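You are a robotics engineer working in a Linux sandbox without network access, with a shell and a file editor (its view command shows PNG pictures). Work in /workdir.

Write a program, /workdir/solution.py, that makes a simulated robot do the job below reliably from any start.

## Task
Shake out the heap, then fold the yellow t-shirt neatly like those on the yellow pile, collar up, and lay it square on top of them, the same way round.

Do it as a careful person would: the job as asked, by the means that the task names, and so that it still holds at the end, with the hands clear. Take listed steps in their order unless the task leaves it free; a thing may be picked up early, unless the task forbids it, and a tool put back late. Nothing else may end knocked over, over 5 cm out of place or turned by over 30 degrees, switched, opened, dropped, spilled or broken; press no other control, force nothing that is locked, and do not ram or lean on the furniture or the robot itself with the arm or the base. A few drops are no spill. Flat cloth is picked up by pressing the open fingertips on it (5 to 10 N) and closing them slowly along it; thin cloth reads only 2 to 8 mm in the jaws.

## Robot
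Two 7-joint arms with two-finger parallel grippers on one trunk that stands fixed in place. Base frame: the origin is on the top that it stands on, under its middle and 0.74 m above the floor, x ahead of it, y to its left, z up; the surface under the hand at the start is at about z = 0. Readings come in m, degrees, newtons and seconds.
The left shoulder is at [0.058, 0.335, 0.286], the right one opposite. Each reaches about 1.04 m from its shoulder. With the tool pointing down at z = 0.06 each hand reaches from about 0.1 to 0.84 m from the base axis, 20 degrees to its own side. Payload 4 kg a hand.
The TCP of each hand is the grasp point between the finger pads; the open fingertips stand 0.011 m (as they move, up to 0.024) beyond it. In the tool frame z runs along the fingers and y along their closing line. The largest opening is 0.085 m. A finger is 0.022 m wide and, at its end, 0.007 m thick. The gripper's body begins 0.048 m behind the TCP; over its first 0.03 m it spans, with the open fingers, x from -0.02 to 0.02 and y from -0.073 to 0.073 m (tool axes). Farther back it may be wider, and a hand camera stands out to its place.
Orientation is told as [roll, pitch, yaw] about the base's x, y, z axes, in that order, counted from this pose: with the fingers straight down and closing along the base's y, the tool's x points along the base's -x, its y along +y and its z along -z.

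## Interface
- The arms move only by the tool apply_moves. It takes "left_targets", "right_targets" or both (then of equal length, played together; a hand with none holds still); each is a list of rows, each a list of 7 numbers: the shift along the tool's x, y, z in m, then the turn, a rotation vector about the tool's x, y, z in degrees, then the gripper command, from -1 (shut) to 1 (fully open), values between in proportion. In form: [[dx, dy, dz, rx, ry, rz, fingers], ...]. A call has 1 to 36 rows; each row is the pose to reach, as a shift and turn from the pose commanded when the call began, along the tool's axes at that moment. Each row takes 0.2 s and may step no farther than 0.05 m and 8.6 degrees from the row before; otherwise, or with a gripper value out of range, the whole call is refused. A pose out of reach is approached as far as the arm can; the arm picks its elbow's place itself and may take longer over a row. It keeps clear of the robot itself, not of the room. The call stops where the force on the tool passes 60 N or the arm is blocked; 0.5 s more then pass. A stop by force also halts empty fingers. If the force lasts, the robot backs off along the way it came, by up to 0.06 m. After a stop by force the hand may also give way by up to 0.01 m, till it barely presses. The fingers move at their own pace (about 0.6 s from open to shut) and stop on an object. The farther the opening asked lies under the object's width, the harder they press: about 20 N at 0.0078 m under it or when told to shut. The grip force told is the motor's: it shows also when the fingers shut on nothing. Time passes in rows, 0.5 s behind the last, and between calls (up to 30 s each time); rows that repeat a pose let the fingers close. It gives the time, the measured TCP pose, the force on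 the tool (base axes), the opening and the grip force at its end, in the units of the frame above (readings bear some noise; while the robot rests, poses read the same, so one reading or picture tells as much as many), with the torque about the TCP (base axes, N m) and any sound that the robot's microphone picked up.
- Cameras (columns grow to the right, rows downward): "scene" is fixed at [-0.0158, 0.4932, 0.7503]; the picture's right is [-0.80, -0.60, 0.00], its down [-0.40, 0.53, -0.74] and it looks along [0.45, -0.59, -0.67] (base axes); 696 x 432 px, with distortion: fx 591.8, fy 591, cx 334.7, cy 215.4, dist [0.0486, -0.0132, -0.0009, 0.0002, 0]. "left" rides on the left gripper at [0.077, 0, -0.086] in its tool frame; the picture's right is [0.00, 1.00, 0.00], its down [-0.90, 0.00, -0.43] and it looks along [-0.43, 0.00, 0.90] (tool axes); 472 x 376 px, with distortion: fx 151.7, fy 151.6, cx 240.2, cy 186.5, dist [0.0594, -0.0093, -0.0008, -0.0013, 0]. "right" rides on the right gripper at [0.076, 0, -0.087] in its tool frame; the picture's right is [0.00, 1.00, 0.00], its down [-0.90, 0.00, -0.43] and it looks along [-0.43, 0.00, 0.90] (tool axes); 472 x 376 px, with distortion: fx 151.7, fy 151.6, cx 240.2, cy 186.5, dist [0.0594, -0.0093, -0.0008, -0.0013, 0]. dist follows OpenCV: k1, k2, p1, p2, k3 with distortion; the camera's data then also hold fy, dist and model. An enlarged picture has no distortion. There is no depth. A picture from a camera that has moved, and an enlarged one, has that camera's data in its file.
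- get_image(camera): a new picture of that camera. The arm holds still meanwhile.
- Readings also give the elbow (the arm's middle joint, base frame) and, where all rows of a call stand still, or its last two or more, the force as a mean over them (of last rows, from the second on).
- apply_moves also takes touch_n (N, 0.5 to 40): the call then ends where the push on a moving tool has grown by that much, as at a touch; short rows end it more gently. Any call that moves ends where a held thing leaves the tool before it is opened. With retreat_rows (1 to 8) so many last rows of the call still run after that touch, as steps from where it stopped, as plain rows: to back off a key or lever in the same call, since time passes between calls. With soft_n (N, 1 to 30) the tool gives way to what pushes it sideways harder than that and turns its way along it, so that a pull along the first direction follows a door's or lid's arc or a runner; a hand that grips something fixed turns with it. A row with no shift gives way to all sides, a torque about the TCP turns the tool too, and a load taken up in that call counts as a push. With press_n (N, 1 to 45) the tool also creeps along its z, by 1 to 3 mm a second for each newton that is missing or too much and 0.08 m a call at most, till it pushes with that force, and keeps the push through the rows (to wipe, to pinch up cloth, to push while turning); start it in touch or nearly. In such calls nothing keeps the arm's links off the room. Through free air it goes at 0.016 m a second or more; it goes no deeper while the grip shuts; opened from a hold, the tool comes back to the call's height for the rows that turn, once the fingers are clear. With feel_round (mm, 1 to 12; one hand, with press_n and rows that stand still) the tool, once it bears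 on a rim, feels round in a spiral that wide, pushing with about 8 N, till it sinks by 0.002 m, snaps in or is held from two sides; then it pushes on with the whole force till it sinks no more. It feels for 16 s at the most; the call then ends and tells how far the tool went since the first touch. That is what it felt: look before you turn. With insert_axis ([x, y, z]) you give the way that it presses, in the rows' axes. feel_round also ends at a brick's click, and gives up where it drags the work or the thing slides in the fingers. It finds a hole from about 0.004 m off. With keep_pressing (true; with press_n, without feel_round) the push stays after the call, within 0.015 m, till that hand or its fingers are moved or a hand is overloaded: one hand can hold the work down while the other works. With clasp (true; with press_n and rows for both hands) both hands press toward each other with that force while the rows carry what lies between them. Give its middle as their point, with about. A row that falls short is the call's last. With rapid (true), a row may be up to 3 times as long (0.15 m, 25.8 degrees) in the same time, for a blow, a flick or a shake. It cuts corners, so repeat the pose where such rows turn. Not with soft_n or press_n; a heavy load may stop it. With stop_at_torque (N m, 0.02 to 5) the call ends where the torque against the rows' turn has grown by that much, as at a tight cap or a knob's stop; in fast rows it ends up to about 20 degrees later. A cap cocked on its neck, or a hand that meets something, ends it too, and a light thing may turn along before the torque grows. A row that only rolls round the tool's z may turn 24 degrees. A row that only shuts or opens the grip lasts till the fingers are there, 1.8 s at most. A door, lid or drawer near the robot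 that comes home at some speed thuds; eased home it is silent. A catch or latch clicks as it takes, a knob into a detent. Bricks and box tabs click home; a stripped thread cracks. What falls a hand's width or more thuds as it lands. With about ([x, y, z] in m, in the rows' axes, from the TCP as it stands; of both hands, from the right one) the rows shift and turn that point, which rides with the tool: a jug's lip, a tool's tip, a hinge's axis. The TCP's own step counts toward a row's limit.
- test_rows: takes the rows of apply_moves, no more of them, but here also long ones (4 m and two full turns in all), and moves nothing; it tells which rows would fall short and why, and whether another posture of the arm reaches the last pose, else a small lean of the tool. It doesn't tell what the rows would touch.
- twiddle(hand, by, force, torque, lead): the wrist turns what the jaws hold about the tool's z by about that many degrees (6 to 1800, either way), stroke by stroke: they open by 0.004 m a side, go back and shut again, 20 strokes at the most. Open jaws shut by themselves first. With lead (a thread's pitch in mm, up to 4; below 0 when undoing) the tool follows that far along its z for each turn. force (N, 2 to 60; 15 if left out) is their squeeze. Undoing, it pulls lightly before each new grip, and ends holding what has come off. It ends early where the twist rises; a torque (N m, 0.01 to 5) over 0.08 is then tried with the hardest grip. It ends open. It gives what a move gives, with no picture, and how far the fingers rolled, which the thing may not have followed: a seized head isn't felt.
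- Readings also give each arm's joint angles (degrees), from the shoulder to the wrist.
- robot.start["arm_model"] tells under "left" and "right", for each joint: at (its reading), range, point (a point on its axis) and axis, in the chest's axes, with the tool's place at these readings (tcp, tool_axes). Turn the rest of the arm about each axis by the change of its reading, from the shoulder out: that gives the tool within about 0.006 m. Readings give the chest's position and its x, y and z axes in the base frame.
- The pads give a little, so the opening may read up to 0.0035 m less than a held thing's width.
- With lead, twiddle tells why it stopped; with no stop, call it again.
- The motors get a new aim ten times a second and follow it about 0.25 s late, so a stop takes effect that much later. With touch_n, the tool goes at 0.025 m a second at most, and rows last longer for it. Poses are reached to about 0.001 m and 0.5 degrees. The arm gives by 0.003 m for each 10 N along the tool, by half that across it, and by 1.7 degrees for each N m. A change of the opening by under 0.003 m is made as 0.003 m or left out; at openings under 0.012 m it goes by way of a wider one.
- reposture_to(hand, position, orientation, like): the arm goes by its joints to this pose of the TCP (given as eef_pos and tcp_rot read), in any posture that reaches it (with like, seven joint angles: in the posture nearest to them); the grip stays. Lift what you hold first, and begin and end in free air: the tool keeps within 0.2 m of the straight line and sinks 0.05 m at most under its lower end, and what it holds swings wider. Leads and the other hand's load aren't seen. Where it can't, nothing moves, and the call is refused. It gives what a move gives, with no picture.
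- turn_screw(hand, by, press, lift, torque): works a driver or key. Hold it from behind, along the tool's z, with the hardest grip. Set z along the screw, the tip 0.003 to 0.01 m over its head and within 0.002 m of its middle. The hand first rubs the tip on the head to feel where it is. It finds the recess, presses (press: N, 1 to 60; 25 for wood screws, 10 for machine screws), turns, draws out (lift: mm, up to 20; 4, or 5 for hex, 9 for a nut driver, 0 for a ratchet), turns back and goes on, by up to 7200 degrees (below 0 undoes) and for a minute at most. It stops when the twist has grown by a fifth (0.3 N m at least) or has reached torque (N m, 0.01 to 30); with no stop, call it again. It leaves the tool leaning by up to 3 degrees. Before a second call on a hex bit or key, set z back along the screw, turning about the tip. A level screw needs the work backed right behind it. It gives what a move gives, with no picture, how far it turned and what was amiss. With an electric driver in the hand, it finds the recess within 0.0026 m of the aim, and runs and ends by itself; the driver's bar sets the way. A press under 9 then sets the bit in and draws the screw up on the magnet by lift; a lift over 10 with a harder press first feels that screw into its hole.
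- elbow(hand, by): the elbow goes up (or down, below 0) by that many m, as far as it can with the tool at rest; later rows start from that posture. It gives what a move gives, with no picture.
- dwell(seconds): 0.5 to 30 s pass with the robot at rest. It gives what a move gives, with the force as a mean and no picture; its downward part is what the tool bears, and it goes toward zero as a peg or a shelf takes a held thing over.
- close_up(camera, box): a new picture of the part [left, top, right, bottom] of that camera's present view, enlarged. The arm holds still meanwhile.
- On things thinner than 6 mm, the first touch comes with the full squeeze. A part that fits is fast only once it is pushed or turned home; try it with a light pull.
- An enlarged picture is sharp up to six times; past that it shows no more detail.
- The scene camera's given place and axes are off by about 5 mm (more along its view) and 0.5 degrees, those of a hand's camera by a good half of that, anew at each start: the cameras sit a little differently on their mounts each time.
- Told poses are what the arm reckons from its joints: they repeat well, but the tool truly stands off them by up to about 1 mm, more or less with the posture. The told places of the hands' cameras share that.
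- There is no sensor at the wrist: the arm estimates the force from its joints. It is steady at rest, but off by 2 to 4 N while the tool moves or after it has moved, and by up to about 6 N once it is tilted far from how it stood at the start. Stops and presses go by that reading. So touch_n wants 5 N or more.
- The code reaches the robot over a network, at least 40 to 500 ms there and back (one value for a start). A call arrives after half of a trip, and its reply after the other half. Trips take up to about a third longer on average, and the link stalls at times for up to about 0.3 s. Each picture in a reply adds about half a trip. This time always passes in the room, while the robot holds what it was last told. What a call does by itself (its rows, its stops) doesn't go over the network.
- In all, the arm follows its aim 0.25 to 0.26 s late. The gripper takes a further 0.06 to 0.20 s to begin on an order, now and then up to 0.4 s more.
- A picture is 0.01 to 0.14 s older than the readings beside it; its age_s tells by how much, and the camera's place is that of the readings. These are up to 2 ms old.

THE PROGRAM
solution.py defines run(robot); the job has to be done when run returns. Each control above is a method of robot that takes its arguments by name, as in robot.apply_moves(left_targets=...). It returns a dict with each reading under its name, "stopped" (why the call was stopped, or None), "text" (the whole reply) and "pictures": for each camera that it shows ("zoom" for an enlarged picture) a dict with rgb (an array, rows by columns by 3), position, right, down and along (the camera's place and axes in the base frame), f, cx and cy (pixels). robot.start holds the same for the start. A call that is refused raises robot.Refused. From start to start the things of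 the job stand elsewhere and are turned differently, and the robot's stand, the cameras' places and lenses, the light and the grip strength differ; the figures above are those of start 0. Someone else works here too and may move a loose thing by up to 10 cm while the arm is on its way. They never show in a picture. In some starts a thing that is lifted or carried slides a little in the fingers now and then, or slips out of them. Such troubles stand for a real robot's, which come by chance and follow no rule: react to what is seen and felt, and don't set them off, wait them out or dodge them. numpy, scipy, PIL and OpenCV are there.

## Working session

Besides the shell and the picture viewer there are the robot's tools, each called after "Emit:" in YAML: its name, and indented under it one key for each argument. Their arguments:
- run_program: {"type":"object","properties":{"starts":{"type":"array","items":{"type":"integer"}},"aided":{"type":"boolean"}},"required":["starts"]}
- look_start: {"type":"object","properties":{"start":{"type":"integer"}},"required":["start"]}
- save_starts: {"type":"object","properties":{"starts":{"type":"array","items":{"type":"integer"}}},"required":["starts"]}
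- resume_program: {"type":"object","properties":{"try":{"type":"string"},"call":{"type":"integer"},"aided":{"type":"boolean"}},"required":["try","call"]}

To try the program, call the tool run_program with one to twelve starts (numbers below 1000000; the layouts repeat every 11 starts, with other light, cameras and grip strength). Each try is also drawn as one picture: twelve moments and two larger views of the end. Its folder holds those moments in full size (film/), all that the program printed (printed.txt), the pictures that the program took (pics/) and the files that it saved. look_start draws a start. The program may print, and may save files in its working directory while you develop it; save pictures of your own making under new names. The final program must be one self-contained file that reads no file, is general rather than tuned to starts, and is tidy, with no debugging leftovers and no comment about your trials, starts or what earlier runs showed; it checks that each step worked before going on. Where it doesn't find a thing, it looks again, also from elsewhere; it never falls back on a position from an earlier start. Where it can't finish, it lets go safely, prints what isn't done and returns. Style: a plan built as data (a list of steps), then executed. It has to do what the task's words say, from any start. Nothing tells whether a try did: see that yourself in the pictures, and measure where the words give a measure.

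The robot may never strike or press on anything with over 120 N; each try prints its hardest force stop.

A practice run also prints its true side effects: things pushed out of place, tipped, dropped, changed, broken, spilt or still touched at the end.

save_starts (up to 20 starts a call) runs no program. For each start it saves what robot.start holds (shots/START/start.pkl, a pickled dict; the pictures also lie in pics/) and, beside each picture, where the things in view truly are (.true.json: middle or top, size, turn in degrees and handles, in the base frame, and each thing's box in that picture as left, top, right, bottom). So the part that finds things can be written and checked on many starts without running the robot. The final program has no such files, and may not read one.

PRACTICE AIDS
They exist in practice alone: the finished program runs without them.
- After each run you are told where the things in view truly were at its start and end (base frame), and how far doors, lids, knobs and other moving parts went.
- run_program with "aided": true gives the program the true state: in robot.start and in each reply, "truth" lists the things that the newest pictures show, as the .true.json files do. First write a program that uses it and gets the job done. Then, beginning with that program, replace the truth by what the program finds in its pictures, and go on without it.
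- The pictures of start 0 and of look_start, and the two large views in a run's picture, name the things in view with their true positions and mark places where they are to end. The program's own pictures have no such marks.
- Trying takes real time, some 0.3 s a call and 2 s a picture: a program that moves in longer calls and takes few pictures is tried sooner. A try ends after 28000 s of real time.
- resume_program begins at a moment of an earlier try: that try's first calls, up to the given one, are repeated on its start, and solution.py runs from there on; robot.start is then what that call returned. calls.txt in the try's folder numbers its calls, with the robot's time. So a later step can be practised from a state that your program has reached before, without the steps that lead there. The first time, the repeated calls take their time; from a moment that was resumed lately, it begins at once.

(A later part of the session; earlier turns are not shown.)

```bash
cd /workdir; cat src/e_cloth.py src/f_haul.py
```

```text
# ---------------------------------------------------------------- the shirts

PILE_SIZE = vec(0.2, 0.18)           # a folded shirt: collar to fold, side to side
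PILE_TOP = 0.04
NECKLINE = 0.025                     # least contrast of a front neckline
STITCHING = 0.045                    # of a hem's stitches
CREASE = 0.15                        # and of a crease
HALF_LENGTH, HALF_WIDTH = 0.195, 0.146
SLEEVE = vec(0.11, 0.17)             # the middle of a sleeve, from the middle of the shirt
SHIRT_AREA = 0.11
FOLD_LINE = 0.085                    # the side folds, from the middle of the shirt
STRIP_GRIP = 0.07                    # the two grips on the folded strip, from its middle


class Outline:
    """A yellow thing in a picture, seen from above."""

    def __init__(self, picture, grid, mask, shown):
        self.picture, self.grid, self.mask = picture, grid, mask
        self.points = grid.xy[mask]
        self.centre = self.points.mean(0)
        self.area = len(self.points) * grid.cell ** 2
        rim = morph(mask, cv2.MORPH_DILATE, 2)
        self.whole = shown[rim].all() and not (rim[[0, -1]].any() or rim[:, [0, -1]].any())
        self.edge = grid.xy[mask & ~ndimage.binary_erosion(mask)]

    def covers(self, xy):
        return self.grid.sample(self.mask.view(np.uint8), xy)

    def farthest(self, score):
        """The point of the edge that scores most."""
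        return self.edge[np.argmax(score)]

    def inside(self, tip):
        """The spot at which to pinch a tip."""
        return self.points[length(self.points - tip) < 0.03].mean(0)

    def corners(self):
        """The sharp tips of the outline."""
        kernel = disc(15).astype(np.float32)
        share = cv2.filter2D(self.mask.astype(np.float32), -1, kernel / kernel.sum())
        share = self.grid.sample(share, self.edge)
        found = []
        for k in np.argsort(share):
            if share[k] < 0.42 and all(length(self.edge[k] - tip) > 0.04 for tip in found):
                found.append(self.edge[k])
        return found

    def rectangle(self):
        """The place and size of the smallest rectangle around it."""
        centre, size, angle = cv2.minAreaRect(self.edge.astype(np.float32))
        return Place(vec(*centre), angle), vec(*size) + self.grid.cell

    def squareness(self):
        return self.area / self.rectangle()[1].prod()


def find_outline(picture, centre, z, half, other=None):
    """The outline of the yellow thing about a point, leaving out a folded other; None if there is none."""
    grid = Grid(Place(centre, 0.0), half, 0.002)
    rgb, shown = grid.view(picture, z)
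    yellow = is_yellow(rgb) & shown
    if other:
        eye = picture["position"]
        for level in (0.0, PILE_TOP):
            xy = eye[:2] + (grid.xy - eye[:2]) * (eye[2] - level) / (eye[2] - z)
            yellow &= (abs(other.local(xy)) > PILE_SIZE / 2 + 0.008).any(-1)
    found = pieces(morph(yellow, cv2.MORPH_OPEN, 2), 1500)
    if not found:
        return None
    nearness = np.exp(-(length(grid.xy - centre) / 0.15) ** 2)
    mask = max(found, key=lambda piece: nearness[piece].sum())
    return Outline(picture, grid, ndimage.binary_fill_holes(mask), shown)


def neckline_contrast(picture, collar, z):
    """How dark a line runs where a front neckline would, below a place at the collar's tips."""
    sweep, size = np.meshgrid(np.linspace(-65, 65, 41), np.linspace(0.04, 0.095, 45))
    light, best = blur(brightness(picture), 0.8), 0.0
    for ahead, left, wide in itertools.product((-0.01, 0, 0.01), np.linspace(-0.012, 0.012, 7),
                                               (0.72, 0.8, 0.9)):
        curve = toward(sweep) * size[..., None]
        xy = collar.at(ahead - curve[..., 0], left + wide * curve[..., 1])
        column, row, _ = project(picture, raised(xy, z))
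        rings = cv2.remap(light, column, row, cv2.INTER_LINEAR)
        rings = ndimage.gaussian_filter1d(rings, 4, axis=0) - rings
        best = max(best, np.median(rings, 1)[5:-5].max())
    return best


def as_folded(outline, z, tolerance):
    """The place of a neatly folded shirt with its collar ahead, or None if the outline is no such thing."""
    place, size = outline.rectangle()
    ways = [Place(place.centre, wrapped(place.angle + 90 * k)) for k in range(4)]
    contrast = [neckline_contrast(outline.picture, Place(way.at(size[k % 2] / 2), way.angle), z)
                for k, way in enumerate(ways)]
    best = np.argmax(contrast)
    neat = (outline.whole and contrast[best] > NECKLINE and outline.squareness() > 0.82
            and abs(np.roll(size, best) - PILE_SIZE).max() < tolerance)
    return ways[best] if neat else None


def heights(grid, pictures):
    """How high the cloth lies in each cell, from two pictures taken side by side."""
    details = [blur(light, 0.7) - blur(light, 3) for light in map(brightness, pictures)]
    levels, likeness = np.arange(0, 0.12, 0.002), []
    for z in levels:
        a, b = (grid.view(picture, z, detail)[0] for picture, detail in zip(pictures, details))
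        likeness.append(blur(a * b, 3) / np.sqrt(blur(a * a, 3) * blur(b * b, 3) + 1e-12))
    return levels[ndimage.gaussian_filter(likeness, (0.7, 2, 2)).argmax(0)]


def crease_contrast(picture, shirt, z):
    """How dark the darkest crease runs across the chest of a folded shirt."""
    best = 0.0
    for angle in range(0, 180, 15):
        grid = Grid(Place(shirt.centre, angle), 0.11, 0.001)
        light = ndimage.gaussian_filter(grid.view(picture, z, brightness(picture))[0], (1.5, 8))
        dark = np.minimum(np.roll(light, 7, 0), np.roll(light, -7, 0)) - light
        chest = (abs(shirt.local(grid.xy) + (0.025, 0)) < (0.04, 0.055)).all(-1)
        best = max(best, dark[chest].max())
    return best


def faults_on_pile(outline, second_picture, pile):
    """What is amiss with a shirt that was laid on the pile."""
    top, grid = as_folded(outline, PILE_TOP + 0.02, 0.03), Grid(pile, 0.11, 0.001)
    inset = (PILE_SIZE / 2 - abs(pile.local(grid.xy))).min(-1)
    thickness = heights(grid, (outline.picture, second_picture))[inset > 0.028] - PILE_TOP
    faults = {"askew": not top or abs(wrapped(top.angle - pile.angle)) > 8,
              "overhanging": (abs(pile.local(outline.edge)) - PILE_SIZE / 2).max() > 0.018,
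              "too small": (thickness < 0.004).mean() > 0.05,
              "lumpy": np.quantile(thickness, 0.98) > 0.048,
              "creased": crease_contrast(outline.picture, pile, PILE_TOP + 0.025) > CREASE}
    return [name for name, found in faults.items() if found]


def patch(place, ahead, left):
    """Points that fill a rectangle, given by its ranges in a place's frame."""
    return place.at(*np.meshgrid(np.linspace(*ahead, 15), np.linspace(*left, 15)))


def has_moved(pile, picture, outline):
    """Whether a picture shows yellow beside the pile's place that is no part of the shirt's outline."""
    stray = find_outline(picture, pile.centre, 0.02, 0.2, pile)
    return bool(stray) and outline.covers(stray.points).mean() < 0.3


def stitching(outline, hem, half):
    """How dark a line runs all along an edge, a finger's breadth inside it."""
    stations = np.linspace(0.02 - half, half - 0.02, 48)
    edge = np.polyval(np.polyfit(stations, extent(outline, hem, 0, stations)[:, 0], 3), stations)
    xy = hem.at(edge + np.linspace(0.002, 0.022, 21)[:, None], stations)
    column, row, _ = project(outline.picture, raised(xy, 0.004))
    light = cv2.remap(brightness(outline.picture), column, row, cv2.INTER_LINEAR)
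    light = ndimage.gaussian_filter1d(light.reshape(21, 8, 6).mean(-1), 0.8, axis=0)
    dark = np.minimum(light[:-8], light[8:]) - light[4:-4]
    return np.sort(dark.max(0))[1] * (abs(edge).max() < 0.025)


def find_hem(outline):
    """The place of a shirt whose hem lies open in the outline, or None."""
    best, found = 0.16, None
    for a, b in itertools.permutations(outline.corners(), 2):
        half = length(a - b) / 2
        if not 0.11 < half < 0.16:
            continue
        hem = Place((a + b) / 2, bearing(a - b) - 90)
        wrong = (2 * (1 - outline.covers(patch(hem, (0.015, 0.15), (0.012 - half, half - 0.012))).mean())
                 + outline.covers(patch(hem, (-0.045, -0.018), (-half, half))).mean()
                 + sum(outline.covers(patch(hem, (0, 0.12), (side * 0.165, side * 0.19))).mean()
                       for side in (1, -1)) / 2
                 + abs(half - HALF_WIDTH) * 3)
        if wrong < 1 and stitching(outline, hem, half) > STITCHING:
            wrong /= 6
        if wrong < best:
            best, found = wrong, Place(hem.at(HALF_LENGTH), hem.angle)
    return found


def extent(outline, place, axis, stations):
    """Where the cloth begins and ends along an axis of a place, at stations on the other axis."""
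    points = place.local(outline.points)
    rows = [points[abs(points[:, 1 - axis] - station) < 0.004, axis] for station in stations]
    return np.array([(row.min(), row.max()) if len(row) else (0, 0) for row in rows])


def centred(outline, place, stations):
    """A shirt's place, set true by its sides at stations along it, and by its hem."""
    slope, offset = theilslopes(extent(outline, place, 1, stations).mean(1), stations)[:2]
    place = Place(place.at(0, offset), place.angle + np.degrees(np.arctan(slope)))
    hem = np.median(extent(outline, place, 0, np.linspace(-0.04, 0.04, 7))[:, 0])
    return Place(place.at(hem + HALF_LENGTH), place.angle)


def through_collar(outline, place):
    """A shirt's place, turned toward the point about which its shoulders mirror one another."""
    stations, shifts = np.arange(-0.13, 0.131, 0.002), np.arange(-0.025, 0.026, 0.001)[:, None]
    tops, out = extent(outline, place, 0, stations)[:, 1], np.arange(0.02, 0.1, 0.004)
    uneven = np.interp(shifts + out, stations, tops) - np.interp(shifts - out, stations, tops)
    uneven -= np.outer(uneven @ out / (out @ out), out)
    foot = place.at(-0.12)
    angle = bearing(place.at(HALF_LENGTH, shifts[abs(uneven).sum(1).argmin(), 0]) - foot)
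    return Place(foot + toward(angle) * 0.12, angle)


def steady_extent(outline, place, axis, stations):
    """The extent of the cloth, unswayed by small nicks in its edge."""
    return np.median([extent(outline, place, axis, stations + off) for off in (-0.006, 0, 0.006)], 0)


def open_shirt(outline, hem):
    """The place of a shirt whose whole body lies open beyond a hem, or None."""
    place = centred(outline, hem, np.linspace(-0.17, -0.06, 9))
    body = outline.covers(patch(place, (-0.18, 0.135), (-0.125, 0.125))).mean()
    if body < 0.97 or abs(place.local(outline.points)[:, 0].max() - HALF_LENGTH) > 0.03:
        return None
    return through_collar(outline, place)


def face_of(outline, shirt):
    """0 for an open shirt that lies face down, 1 for one that lies face up."""
    points = shirt.local(outline.points)
    collar = Place(shirt.at(points[abs(points[:, 1]) < 0.07, 0].max()), shirt.angle)
    return int(neckline_contrast(outline.picture, collar, 0.004) > NECKLINE)


def lies_flat(outline, shirt):
    """Whether the body of an open shirt lies at its full length and breadth."""
    body = outline.covers(patch(shirt, (-0.18, 0.135), (-0.125, 0.125))).mean()
    return body > 0.985 and abs(shirt.local(outline.points)[:, 0].max() - HALF_LENGTH) < 0.02


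def sleeve_area(outline, shirt):
    """How much of the lesser sleeve shows beside the body of an open shirt."""
    ahead, left = shirt.local(outline.points).T
    cells = ((left * SIDES[:, None] > HALF_WIDTH + 0.004) & (ahead > -0.01)).sum(1)
    return cells.min() * outline.grid.cell ** 2


def hem_corners(outline, place):
    """Where the side seams meet the hem, or the turned-in corners just above it."""
    hem = extent(outline, place, 0, SIDES * (HALF_WIDTH - 0.03))[:, 0]
    corners = []
    for start, side in zip(hem, SIDES):
        stations = start + np.arange(0, 0.04, 0.005)
        reach = (extent(outline, place, 1, stations + 0.02) * side).max(1)
        first = np.argmax(reach > reach.max() - 0.012)
        corners.append(place.at(stations[first], side * reach[first]))
    return vec(*corners)


def sleeve_tips(outline, shirt):
    """The outermost spots of an open shirt's sleeves."""
    ahead, left = shirt.local(outline.edge).T
    return vec(*(outline.inside(outline.farthest(side * left + 0.4 * ahead)) for side in SIDES))


def folded_to(outline, place, side):
    """Whether a shirt lies smooth and straight, with one side folded in."""
    stations = np.linspace(-0.175, 0.15, 27)
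    edge = extent(outline, place, 1, stations)[:, int(side > 0)] * side
    ends = np.median(extent(outline, place, 0, np.linspace(-0.06, 0.06, 7)), 0)
    return abs(edge - FOLD_LINE).max() < 0.02 and abs(ends - (-HALF_LENGTH, 0.18)).max() < 0.025


def next_tips(outline, left_at):
    """Two tips by which to lift a shirt that was last laid down by one or two of its tips."""
    farthest = outline.farthest
    if len(left_at) == 1:
        far = farthest(length(outline.edge - left_at[0]))
        return far, farthest(length(outline.edge - far))
    line = Place(left_at.mean(0), bearing(left_at[0] - left_at[1]))
    along, depth = line.local(outline.edge).T
    depth = depth * np.sign(line.local(outline.centre)[1])
    corners = [farthest(depth + side * 0.55 * along) for side in (1, -1)]
    depths = abs(line.local(vec(*corners))[:, 1])
    if length(corners[0] - corners[1]) > 0.17 and depths.min() > 0.24:
        return corners
    far = farthest(depth)
    return far, farthest(length(outline.edge - far) - 2 * excess(depth - 0.05))


# ---------------------------------------------------------------- moving cloth, as data

THINNEST, FIRM = 0.0002, 0.001       # the least openings that tell of cloth, and of a good grip
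BOTH_HALVES = 0.0044                 # and of both halves of a folded shirt

# How to take cloth: the way out over its edge (None if any will do), the fingers' opening, their
# lean toward the cloth, the least thickness to be caught, their height, and their push in N.
Grip = namedtuple("Grip", "outward opening lean thick floor press", defaults=(None, 0.04, 0, FIRM, 0.0, 7))
# A place on the way of the gripped points, with the turn of the cloth since it was taken.
Stop = namedtuple("Stop", "points z turn lean slack", defaults=(0, (0, 0), CARRYING))
# Where and how to take cloth; way(points, hands) gives the stops that take it up and lay it down.
# On the way it may be stretched to a span.
Haul = namedtuple("Haul", "points grip way hands span", defaults=(None, None))
Hold = namedtuple("Hold", "cost hands yaws")

SIDE_GRIPS = vec(-0.177, 0.09)       # along the shirt: at the hem and at the sleeve
SIDE_BITES = vec(0.019, 0.028)       # cloth taken into the fingers there
SIDE_EDGES = vec(HALF_WIDTH, 0.19)   # where it usually ends there
SHOULDER_BITE = 0.024
SHORTFALL = 0.004                    # of the shoulders from the hem
TIP_SPAN = 0.41                      # between the hands when they lay two far tips
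TIP_LINE = 0.125                     # where far tips are laid, ahead of the middle of a place


def route_of(stops, hold):
    """The hands' aims at the stops; a hand whose yaw is None turns as suits its arm."""
    return [{hand: aim(xy, z, natural_yaw(hand, xy) if yaw is None else yaw + stop.turn, stop.slack, lean)
             for hand, yaw, xy, z, lean in zip(hold.hands, hold.yaws, stop.points, stop.z * vec(1, 1),
                                               stop.lean + 0 * stop.points)}
            for stop in stops]


def taking(points, grip):
    """The stop at which the open fingers stand on the cloth, the inner one on its point."""
    if grip.outward is None:
        return Stop(points, grip.floor + 0.007, slack=PLUCKING)
    sine = np.sin(np.radians(grip.lean))
    return Stop(points + grip.outward * grip.opening / 2,
                grip.floor + 0.005 + (grip.opening / 2 + 0.007) * sine,
                lean=-grip.outward * grip.lean, slack=PINCHING)


def best_hold(haul, room):
    """The hands and yaws that do a haul with the least strain."""
    points, grip = haul.points, haul.grip
    holds = [Hold(1e4, None, None)]
    for hands in [haul.hands] if haul.hands else itertools.permutations((0, 1), len(points)):
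        if len(hands) == 2 and abs(crossing(*points[list(hands)])) > 115:
            continue
        up, down = haul.way(points, hands)
        stops = [taking(points, grip)] + up[1:] + down
        hanging = np.concatenate([stop.points for stop in stops])
        brushing = ((excess(0.08 - MAP.sample(room.from_tall, hanging)) / 0.01) ** 2).sum()
        for yaws in grip_yaws(stops, grip, hands):
            route = route_of(stops, Hold(0, hands, yaws))
            aims = [[stage.get(hand) or aside(hand) for hand in (0, 1)] for stage in route]
            path, cost = fit_path(aims, partial(strain, room=room), 0.3)
            cost += (8 * excess(strain(path, room).max() - 2)) ** 2 + grazing(path[0, list(hands)], grip, room)
            holds.append(Hold(cost + brushing, hands, yaws))
    return min(holds, key=lambda hold: hold.cost)


def grazing(poses, grip, room):
    """The cost of open fingertips that may catch the pile as they come down beside it."""
    corners = vec(*itertools.product(SIDES * 0.011, SIDES * (grip.opening / 2 + 0.007)))
    gap = MAP.sample(room.from_pile, poses[:, None, :2] + corners @ tool_axes(poses)[:, :2, :2]).min()
    return (excess(0.007 - gap) / 0.0004) ** 2 * (grip.floor < PILE_TOP)


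def grip_yaws(stops, grip, hands):
    """The ways round in which the hands can take a grip without winding up their wrists."""
    if grip.outward is None:
        return [(None,) * len(hands)]
    points = stops[0].points
    naturals = vec(*([natural_yaw(hand, xy) - stop.turn
                      for hand, xy in zip(hands, stop.points - WRIST * np.sin(np.radians(stop.lean)))]
                     for stop in stops))
    choices = [wrapped(bearing(grip.outward) + 90 * vec(*senses), naturals.mean(0))
               for senses in itertools.product(SIDES, repeat=len(hands))]
    choices = [yaws for yaws in choices if not cameras_meet(points, yaws)]
    twists = [abs(yaws - naturals).max() for yaws in choices]
    return [yaws for yaws, twist in zip(choices, twists) if twist <= max(min(twists) + 15, 165)]


def cameras_meet(points, yaws):
    """Whether two hands near one another have their cameras on the sides that face each other."""
    return (len(points) == 2 and span_of(points) < 0.2
            and (toward(yaws) @ (points[0] - points[1]) * SIDES > 0).all())


def span_of(points):
    return length(points[0] - points[1])


def widened(stops, span):
    """The stops with their two points set a span apart."""
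    return [stop._replace(points=stop.points.mean(0) + unit(stop.points - stop.points.mean(0)) * span / 2)
            for stop in stops]


def uncrossed(points, hands):
    """Two points in the order in which the hands reach them without crossing."""
    return points if abs(crossing(*points[list(hands)])) < 90 else points[::-1]


def swing(start, end, z, hands, lean=vec(0, 0)):
    """Stops that carry two points to two others, turning so that the arms do not cross."""
    middles = vec(start.mean(0), end.mean(0))
    lines = vec(start[0] - start[1], end[0] - end[1])
    crossed = vec(*(crossing(*points[list(hands)]) for points in (start, end)))
    naturals = bearing(lines) - crossed
    turn = crossed[1] - crossed[0] + wrapped(naturals[1] - naturals[0])
    count = int(abs(turn) / 30) + 1
    stops = []
    for part in np.arange(1, count + 1) / count:
        share = vec(1 - part, part)
        half = toward(bearing(lines[0]) + turn * part) * (share @ length(lines)) / 2
        stops.append(Stop(share @ middles + SIDES[:, None] * half, z, turn * part, lean * part))
    return stops


def lifting(points, inward, z):
    """Stops that peel cloth off the table until it hangs, moving a little toward its middle."""
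    return [Stop(points + inward * 0.4, z * 0.4), Stop(points + inward * 0.9, z)]


def laying(points, inward, depth, floor, turn, pointing, drag=0.03, leans=(0, 15, 30)):
    """Stops that lay hanging cloth down, so that it trails inward from the points."""
    return [Stop(points + inward * (depth + drag), floor + depth, turn, pointing * leans[0]),
            Stop(points + inward * depth * 0.35, floor + depth * 0.3, turn, pointing * leans[1]),
            Stop(points, floor + 0.012, turn, pointing * leans[2], LAYING)]


def trailing(point, grip, zone, side, depth):
    """The haul that lifts the shirt by one point and lays it across the zone as a strip."""
    end, inward = zone.at(0.07, vec(side * (depth / 2 - 0.04))), across(toward(zone.angle)) * -side

    def way(points, hands):
        return ([Stop(points, 0.2), Stop(points, depth), Stop(zone.at(0.04, vec(0)), depth)],
                laying(end, inward, depth - 0.08, 0.0, 0, inward))
    return Haul(point[None], grip, way)


def spreading(points, grip, centre, ends, goal, depth, hands, longest, sideways=False):
    """The haul that lifts the shirt by two points and lays it down in a goal.

    ends(hands) gives the points at which the hands are to end if the cloth lets them part so far.
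    The fingers end pointing along the cloth, or sideways toward one another.
    """
    def way(start, order):
        end, z = ends(order), depth + 0.04
        inward = goal.centre - end.mean(0)
        span = np.clip(span_of(start) - 0.01, 0.17, span_of(end) - 0.02)
        up = lifting(start, centre - start.mean(0), z)
        up += swing(up[-1].points, widened([Stop(end + inward, z)], span)[0].points, z, order)
        pointing = unit(end.mean(0) - end if sideways else inward)
        return up, laying(end, unit(inward), depth, 0.0, up[-1].turn, pointing)
    return Haul(points, grip, way, hands, longest)


def by_tips(points, centre, zone, depth=0.32):
    ends = zone.at(TIP_LINE, SIDES * TIP_SPAN / 2)
    return spreading(points, Grip(), centre, partial(uncrossed, ends), zone, depth, None, 0.45)


def by_hem(corners, shirt, goal, hands):
    """The haul that lays a shirt by its side seams at the hem, which keeps both plies even."""
    outward = SIDES[:, None] * across(toward(shirt.angle))
    points, span = corners + toward(shirt.angle) * 0.02 - outward * 0.024, 0.262
    ends = goal.at(0.018 - HALF_LENGTH, SIDES * span / 2)
    return spreading(points, Grip(outward, 0.032), shirt.centre, lambda _: ends, goal, 0.38, hands, span, True)


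def turning_over(sleeves, shirt, goal, hands):
    """The haul that turns a shirt over. The end that is held flops back, so it is not the hem."""
    ends = goal.at(SLEEVE[0] - 0.04, -SIDES * (SLEEVE[1] + 0.02))
    return spreading(sleeves, Grip(), shirt.centre, lambda _: ends, goal, 0.33, hands, 0.43)


def folding(points, grip, crease, floor):
    """The haul that turns a flap over, in an arc about the crease."""
    reach = (points - crease) @ grip.outward
    ends = points - 2 * reach[:, None] * grip.outward

    def way(start, hands):
        stops = []
        for part in np.linspace(0, 1, 7)[1:]:
            gone = (1 - np.cos(np.pi * part)) / 2
            z = (floor + 0.004) * gone + 0.78 * reach * np.sin(np.pi * part)
            stops.append(Stop(start + (ends - start) * gone, z, 0, grip.outward * 36 * part, LAYING))
        return stops[:3], stops[3:]
    return Haul(points, grip, way)


def side_fold(shirt, side, edges=SIDE_EDGES):
    """The haul that folds in one side, by its edges at the hem and at the sleeve."""
    grip = Grip(across(toward(shirt.angle)) * side, 0.034)
    return folding(shirt.at(SIDE_GRIPS, side * (edges - SIDE_BITES)), grip, shirt.at(0, side * FOLD_LINE), 0.008)


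def half_fold(strip, grips=SIDES * STRIP_GRIP, shoulders=vec(0.172, 0.172)):
    """The haul that lays the shoulders just short of the hem."""
    crease = strip.at((shoulders + SHORTFALL - HALF_LENGTH) / 2, grips)
    grip = Grip(toward(strip.angle), 0.034, thick=1.5 * FIRM)
    return folding(strip.at(shoulders - SHOULDER_BITE, grips), grip, crease, 0.014)


def transfer(bundle, pile, hem=0.09, depth=0.16):
    """The haul that takes a folded shirt by its hem and shoulders and lays it on the pile."""
    grip = Grip(toward(bundle.angle), 0.05, 7, BOTH_HALVES + 0.0012)
    back, z = -toward(pile.angle), PILE_TOP + depth + 0.05

    def way(start, hands):
        end = pile.at(*bundle.local(start).T) - back * 0.009
        up = lifting(start, -grip.outward * depth / 2, z)
        up += swing(up[-1].points, end, z, hands, back * 40)
        down = laying(end, back, depth, PILE_TOP + 0.01, up[-1].turn, back, 0.0, (50, 45, 40))
        return up + [down[0]._replace(z=z)], down
    return Haul(bundle.at(hem - 0.058, SIDES * STRIP_GRIP), grip, way)
```

```bash
cd /workdir; cat src/g_layout.py src/h_handle.py
```

```text
# ---------------------------------------------------------------- where to work

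ORDERS = (0, 1), (1, 0)              # the hands that take a shirt's left and right side


class Layout:
    """Chooses where and which way round the shirt is to lie."""

    EXTRA_LAY = 12                   # the cost of taking it up once more
    SLEEVE_OUT = 0.002               # the area that should show of each sleeve
    # Points on one half of a shirt's rim, and within it.
    RIM = vec((-0.195, 0.05), (-0.195, 0.1), (-0.195, 0.146), (-0.14, 0.146), (-0.08, 0.146),
              (-0.02, 0.146), (0.025, 0.19), (0.1, 0.225), (0.135, 0.17), (0.16, 0.12),
              (0.195, 0.05), (-0.1, 0.04), (0.05, 0.04))
    # Where the two hands pass while they open it, and while they lay it by the hem and fold it.
    OPENING = [((ahead, left), (ahead, -left))
               for ahead, left in ((-0.2, 0.22), (-0.08, 0.205), (0.02, 0.205), (0.125, 0.205), (-0.18, 0.13))]
    FOLDING = ([((ahead, left), (ahead, -left))
                for ahead, left in ((-0.18, 0.13), (0.22, 0.13), (-0.18, 0.072), (0.16, 0.072))]
               + [((-0.18, side * hem), (0.07, side * cuff))
                  for side in SIDES for hem, cuff in ((0.13, 0.205), (0.05, 0))])

    def __init__(self, room, pile):
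        self.room, self.pile = room, pile
        self.zone = min(self.candidates(self.OPENING, 8), key=self.opening)
        self.places = self.candidates(self.FOLDING, 18)
        extra = np.concatenate([self.cramping(place) for place in self.places]) + self.EXTRA_LAY
        # By order of the hands and place: the costs of holding its hem and its sleeves.
        self.hems = np.array([self.hem_holds(place) for place in self.places]).T
        self.sleeves = np.array([self.sleeve_holds(place) for place in self.places]).T
        # By face (down, up) and place: what is still to pay if it lies flat, and if it does not yet.
        self.flat = vec([self.finishing(place) for place in self.places], [1e4] * len(self.places))
        self.loose = np.full_like(self.flat, 1e4)
        for face in (0, 0, 0, 1, 1, 1):
            relaid = self.hems + (self.hems + self.flat[face]).min(1, keepdims=True)
            self.loose[face] = relaid.min(0) + extra
            self.flat[face] = np.minimum(self.flat[face], self.loose[face])
            turned = self.sleeves + (self.sleeves[::-1] + self.loose[0]).min(1, keepdims=True)
            self.flat[1] = np.minimum(self.flat[1], turned.min(0) + extra)

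    def candidates(self, passes, count):
        """The places that look best by a rough reckoning, at most one for each direction."""
        ticks = np.arange(0.2, 0.66, 0.01), np.arange(-0.4, 0.41, 0.01)
        centres = np.stack(np.meshgrid(*ticks), -1).reshape(-1, 2)
        ranked = []
        for angle in range(0, 360, 15):
            effort = self.cramping(Place(centres, angle)) + self.reaching(Place(centres, angle), passes)
            ranked.append((effort.min(), Place(centres[effort.argmin()], angle)))
        ranked.sort(key=lambda entry: entry[0])
        return [place for effort, place in ranked[:count] if effort < 3 * ranked[0][0] + 60]

    def cramping(self, place):
        """The cost of a shirt's nearness to other things, above all to the pile."""
        cost = 0
        for (ahead, left), side in itertools.product(self.RIM, SIDES):
            xy = np.atleast_2d(place.at(ahead, side * left))
            cost = cost + ((excess(0.025 - MAP.sample(self.room.from_clutter, xy)) / 0.014) ** 2
                           + (excess(0.035 - MAP.sample(self.room.from_pile, xy)) / 0.012) ** 2)
        return cost

    def reaching(self, place, passes):
        """A rough cost of the hands' passing pairs of points in a place."""
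        def one(hand, xy):
            reach = length(xy - SHOULDERS[hand, :2])
            tall = np.minimum(MAP.sample(self.room.from_tall, xy),
                              MAP.sample(self.room.from_walls, xy) + 0.03)
            return ((excess(reach - 0.62) / 0.06) ** 2 + (excess(0.32 - reach) / 0.05) ** 2
                    + (excess(0.15 - tall) / 0.04) ** 2 + (excess(0.1 - tall) / 0.01) ** 2
                    + (excess(0.13 - trunk_distance(raised(xy, 0.08))) / 0.025) ** 2)

        def both(left, right):
            return one(0, left) + one(1, right) + (excess(abs(crossing(left, right)) - 60) / 20) ** 2

        pairs = [[np.atleast_2d(place.at(*point)) for point in pair] for pair in passes]
        return sum(np.minimum(both(a, b), both(b, a)) for a, b in pairs)

    def opening(self, zone):
        """The cost of working a shirt open in a zone."""
        tips = by_tips(zone.at(TIP_LINE, SIDES * TIP_SPAN / 2), zone.centre, zone)
        return (1.5 * (self.cramping(zone) + self.reaching(zone, self.OPENING)).item()
                + best_hold(tips, self.room).cost + min(self.hem_holds(zone)) / 2
                + (zone.centre[1] / 0.08) ** 2)

    def hem_holds(self, shirt):
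        """The costs of laying a shirt by its hem, in either order of the hands."""
        corners = shirt.at(-HALF_LENGTH, SIDES * HALF_WIDTH)
        return [best_hold(by_hem(corners, shirt, shirt, hands), self.room).cost for hands in ORDERS]

    def sleeve_holds(self, shirt):
        """The costs of turning a shirt over where it lies, in either order of the hands."""
        sleeves, goal = shirt.at(SLEEVE[0], SIDES * SLEEVE[1]), Place(shirt.centre, shirt.angle + 180)
        return [best_hold(turning_over(sleeves, shirt, goal, hands), self.room).cost for hands in ORDERS]

    def finishing(self, shirt):
        """The cost of folding a shirt that lies face down, and of taking it to the pile."""
        hauls = [side_fold(shirt, side) for side in SIDES]
        hauls += [half_fold(shirt), transfer(Place(shirt.at(-0.105), shirt.angle + 180), self.pile)]
        return self.cramping(shirt).item() + sum(best_hold(haul, self.room).cost for haul in hauls)

    def folding_now(self, outline, shirt):
        """The cost of folding a shirt as it lies; a sleeve that is tucked under would make a lump."""
        return self.finishing(shirt) + (excess(self.SLEEVE_OUT - sleeve_area(outline, shirt)) / 6e-5) ** 2

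    def best_lay(self, lay, holds, rest):
        """The cost and the haul of the best of the lays toward the likeliest places."""
        hauls = [(lay(self.places[index], hands), rest[index]) for order, hands in enumerate(ORDERS)
                 for index in (holds[order] + rest).argsort()[:4]]
        return min(((best_hold(haul, self.room).cost + later, haul) for haul, later in hauls),
                   key=lambda choice: choice[0])

    def hem_lay(self, outline, hem, face):
        """The best lay by the hem; the face is None while it is unknown."""
        rest = self.flat.mean(0) if face is None else self.flat[face]
        return self.best_lay(partial(by_hem, hem_corners(outline, hem), hem), self.hems, rest)

    def turn(self, outline, shirt):
        """The best way to turn over a shirt that lies open and face up."""
        lay = partial(turning_over, sleeve_tips(outline, shirt), shirt)
        return self.best_lay(lay, self.sleeves[::-1], self.loose[0])


# ---------------------------------------------------------------- moving cloth, by hand

class Handler(Arms):
    """Looks at cloth, takes it, stretches and shakes it and lets it go."""

    TAUT = 4.5                       # the pull of stretched cloth on both hands together, in N

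    def __init__(self, robot):
        super().__init__(robot)
        self.errors = np.zeros((2, 6))   # of the cameras' mounts
        self.viewer = None               # the hand that took the last close-up
        self.overview = None             # and the whole picture behind it

    def picture(self, hand):
        return self.robot.get_image(camera=HANDS[hand])["pictures"][HANDS[hand]]

    def travel(self, goals, opening=None, clear=0.13):
        """Rises, crosses over and comes down at {hand: aim}. A hand without an aim stands aside."""
        route = [{}, {}, {}, {}]
        for hand, now in enumerate(self.poses()):
            goal = goals.get(hand) or aside(hand)
            up, over = (vec(*pose[:2], max(pose[2], clear), *pose[3:]) for pose in (now, goal.pose))
            aims = (Aim(up, CARRYING), Aim((up + over) / 2, LOOSE),
                    Aim(over, np.maximum(goal.slack, CARRYING)), goal)
            for stage, one in zip(route, aims):
                stage[hand] = one
        self.go(route, opening=opening)

    def viewpoint(self, target, distance):
        """The hand and pose from which a camera looks best at a point on the table."""
        now, choices = self.poses(), []
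        for hand, tilt, turn in itertools.product((0, 1), (0, -12, 12, 24, 36), range(-90, 91, 30)):
            lean = unit(target - SHOULDERS[hand, :2]) * tilt
            pose = vec(0, 0, 0, natural_yaw(hand, target) + turn, *lean)
            axes = tool_axes(pose)
            pose[:3] = raised(target, 0) - axes[2] * (distance - 0.11) - axes[0] * 0.05
            pair = np.array([pose if other == hand else aside(other).pose for other in (0, 1)])
            cost = ((strain(pair, self.room) ** 2).sum() + (tilt / 15) ** 2
                    + abs(pose[3] - now[hand, 3]) / 150)
            choices.append((cost, hand, pose))
        return min(choices, key=lambda choice: choice[0])[1:]

    def close_up(self, hand, target, radius):
        picture = corrected(self.picture(hand), self.errors[hand])
        self.viewer, self.overview = hand, picture
        ring = raised(target + toward(np.arange(0, 360, 30)) * radius, 0.02)
        column, row, _ = project(picture, ring)
        height, width = picture["rgb"].shape[:2]
        box = np.clip((column.min(), row.min(), column.max(), row.max()), 0, (width, height) * 2)
        reply = self.robot.close_up(camera=HANDS[hand], box=box.astype(int).tolist())
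        return corrected(reply["pictures"]["zoom"], self.errors[hand])

    def look(self, target, radius, z, other=None):
        """The outline of the yellow thing about a point; looks again until it is all in view."""
        outline = None
        for _ in range(3):
            hand, pose = self.viewpoint(target, min(0.56, 0.2 + 1.35 * radius))
            self.travel({hand: Aim(pose, VIEWING)})
            if self.untwist():
                self.travel({hand: Aim(pose, VIEWING)})
            outline = find_outline(self.close_up(hand, target, radius), target, z, radius + 0.1, other)
            if outline and outline.whole:
                break
            target, radius = (outline.centre, radius + 0.04) if outline else (target, radius + 0.1)
        if not outline:
            raise Unseen("no yellow cloth is in view")
        return outline

    def look_again(self, target, radius):
        """A second picture of a point, from a little to the side of the last one."""
        poses, hand, steps = self.poses(), self.viewer, np.zeros((2, 2, 6))
        steps[:, hand, :2] = SIDES[:, None] * unit(self.overview["right"][:2]) * 0.08
        moved = (poses + steps)[(strain(poses + steps, self.room) ** 2).sum(-1).argmin()]
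        self.go([{hand: Aim(moved[hand], CARRYING)}])
        return self.close_up(hand, target, radius)

    def openings(self, hands, opening):
        return np.where(np.isin((0, 1), hands), opening, self.opening)

    def check_hold(self, hands, thick=THINNEST):
        if min(self.width(hand) for hand in hands) < thick:
            raise Trouble("a hand has lost its cloth")

    def pinch(self, grip, hands, outward):
        """Presses the open fingers on the cloth and shuts them, the inner one nearly at rest."""
        start, shift = self.poses(), np.zeros((2, 6))
        shift[:, :2] = 0.2 * tool_axes(start)[:, 1, :2] if grip.outward is None else -0.6 * outward
        shift[:, 2] = -np.sin(np.radians(grip.lean))
        shares = [0, 0, 0, 0, 0.2, 0.4, 0.6, 0.8, 1, 1, 1]
        self.play([start + shift * share * grip.opening / 2 for share in shares],
                  [self.openings(hands, grip.opening * (1 - share)) for share in shares],
                  hands, **({"press_n": grip.press} if grip.press else {}))

    def take(self, points, grip, hold):
        """Takes hold of the cloth; a hand that misses it tries farther in. Gives the gripped points."""
        self.travel(route_of([taking(points, grip)], hold)[0], self.openings(hold.hands, grip.opening))
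        start, hands, outward = self.poses(), hold.hands, np.zeros((2, 2))
        if grip.outward is not None:
            outward[list(hands)] = grip.outward
        for tries in (1, 2, 3):
            self.pinch(grip, hands, outward)
            hands = tuple(hand for hand in hands if self.width(hand) < (grip.thick if tries < 3 else FIRM))
            if not hands:
                return self.gripped(hold)
            if tries == 3 or not grip.press:
                raise Trouble("a hand caught no cloth")
            grip = grip._replace(opening=grip.opening + 0.008)
            start[:, :2] -= outward * 0.005
            over = start + vec(0, 0, 0.015, 0, 0, 0)
            self.play([over] * 3 + [start], self.openings(hands, grip.opening), hands)

    def gripped(self, hold):
        return self.poses()[list(hold.hands), :2]

    def carry(self, stops, hold, **options):
        self.check_hold(hold.hands)
        self.go(route_of(stops, hold), **options)

    def stretch(self, longest):
        """Draws the hands apart until the cloth between them is taut. Gives the span to keep."""
        step, line = longest / 25, unit(np.subtract(*self.poses()[:, :3]))
        slack = (self.force(1) - self.force(0)) @ line
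        for _ in range(16):
            poses = self.poses()
            span = length(np.subtract(*poses[:, :3]))
            if span > longest - step / 2 or (self.force(1) - self.force(0)) @ line - slack > self.TAUT:
                break
            poses[:, :3] += SIDES[:, None] * line * step / 2
            self.go([{hand: Aim(pose, LAYING) for hand, pose in enumerate(poses)}], rest=1)
        return span - step / 2

    def shake(self, hands):
        """Jerks the cloth: up and down in one hand, to and fro between two."""
        start, strokes = self.poses(), np.zeros((2, 2, 6))
        strokes[:, hands, 2] = -0.08 if len(hands) == 1 else -0.03
        if len(hands) == 2:
            strokes[..., :2] = 0.07 * SIDES[:, None, None] * across(unit(np.subtract(*start[:, :2])))
        stroke = strokes[(strain(start + strokes, self.room) ** 2).sum(-1).argmin()]
        self.play([start + stroke * share for share in (1, 0, 1, 0, 1, 0, 0)], hands=hands, rapid=True)

    def let_go(self, hands, opening=0.03):
        """Opens with the lower finger at rest, and draws the fingers out along their length."""
        start = self.poses()
        _, closing, forward = np.moveaxis(tool_axes(start), 1, 0)
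        upper = np.c_[closing * np.clip(closing[:, 2:] * 5, -1, 1) * opening / 2, np.zeros((2, 3))]
        self.play([start + upper * share for share in (0.5, 1, 1)], self.openings(hands, opening), hands)
        back = start + upper - np.c_[forward * 0.04, np.zeros((2, 3))]
        self.go([{hand: Aim(back[hand] + vec(0, 0, z, 0, 0, 0), slack) for hand in hands}
                 for z, slack in ((0.004, LAYING), (0.06, CARRYING))], speed=0.6)
```

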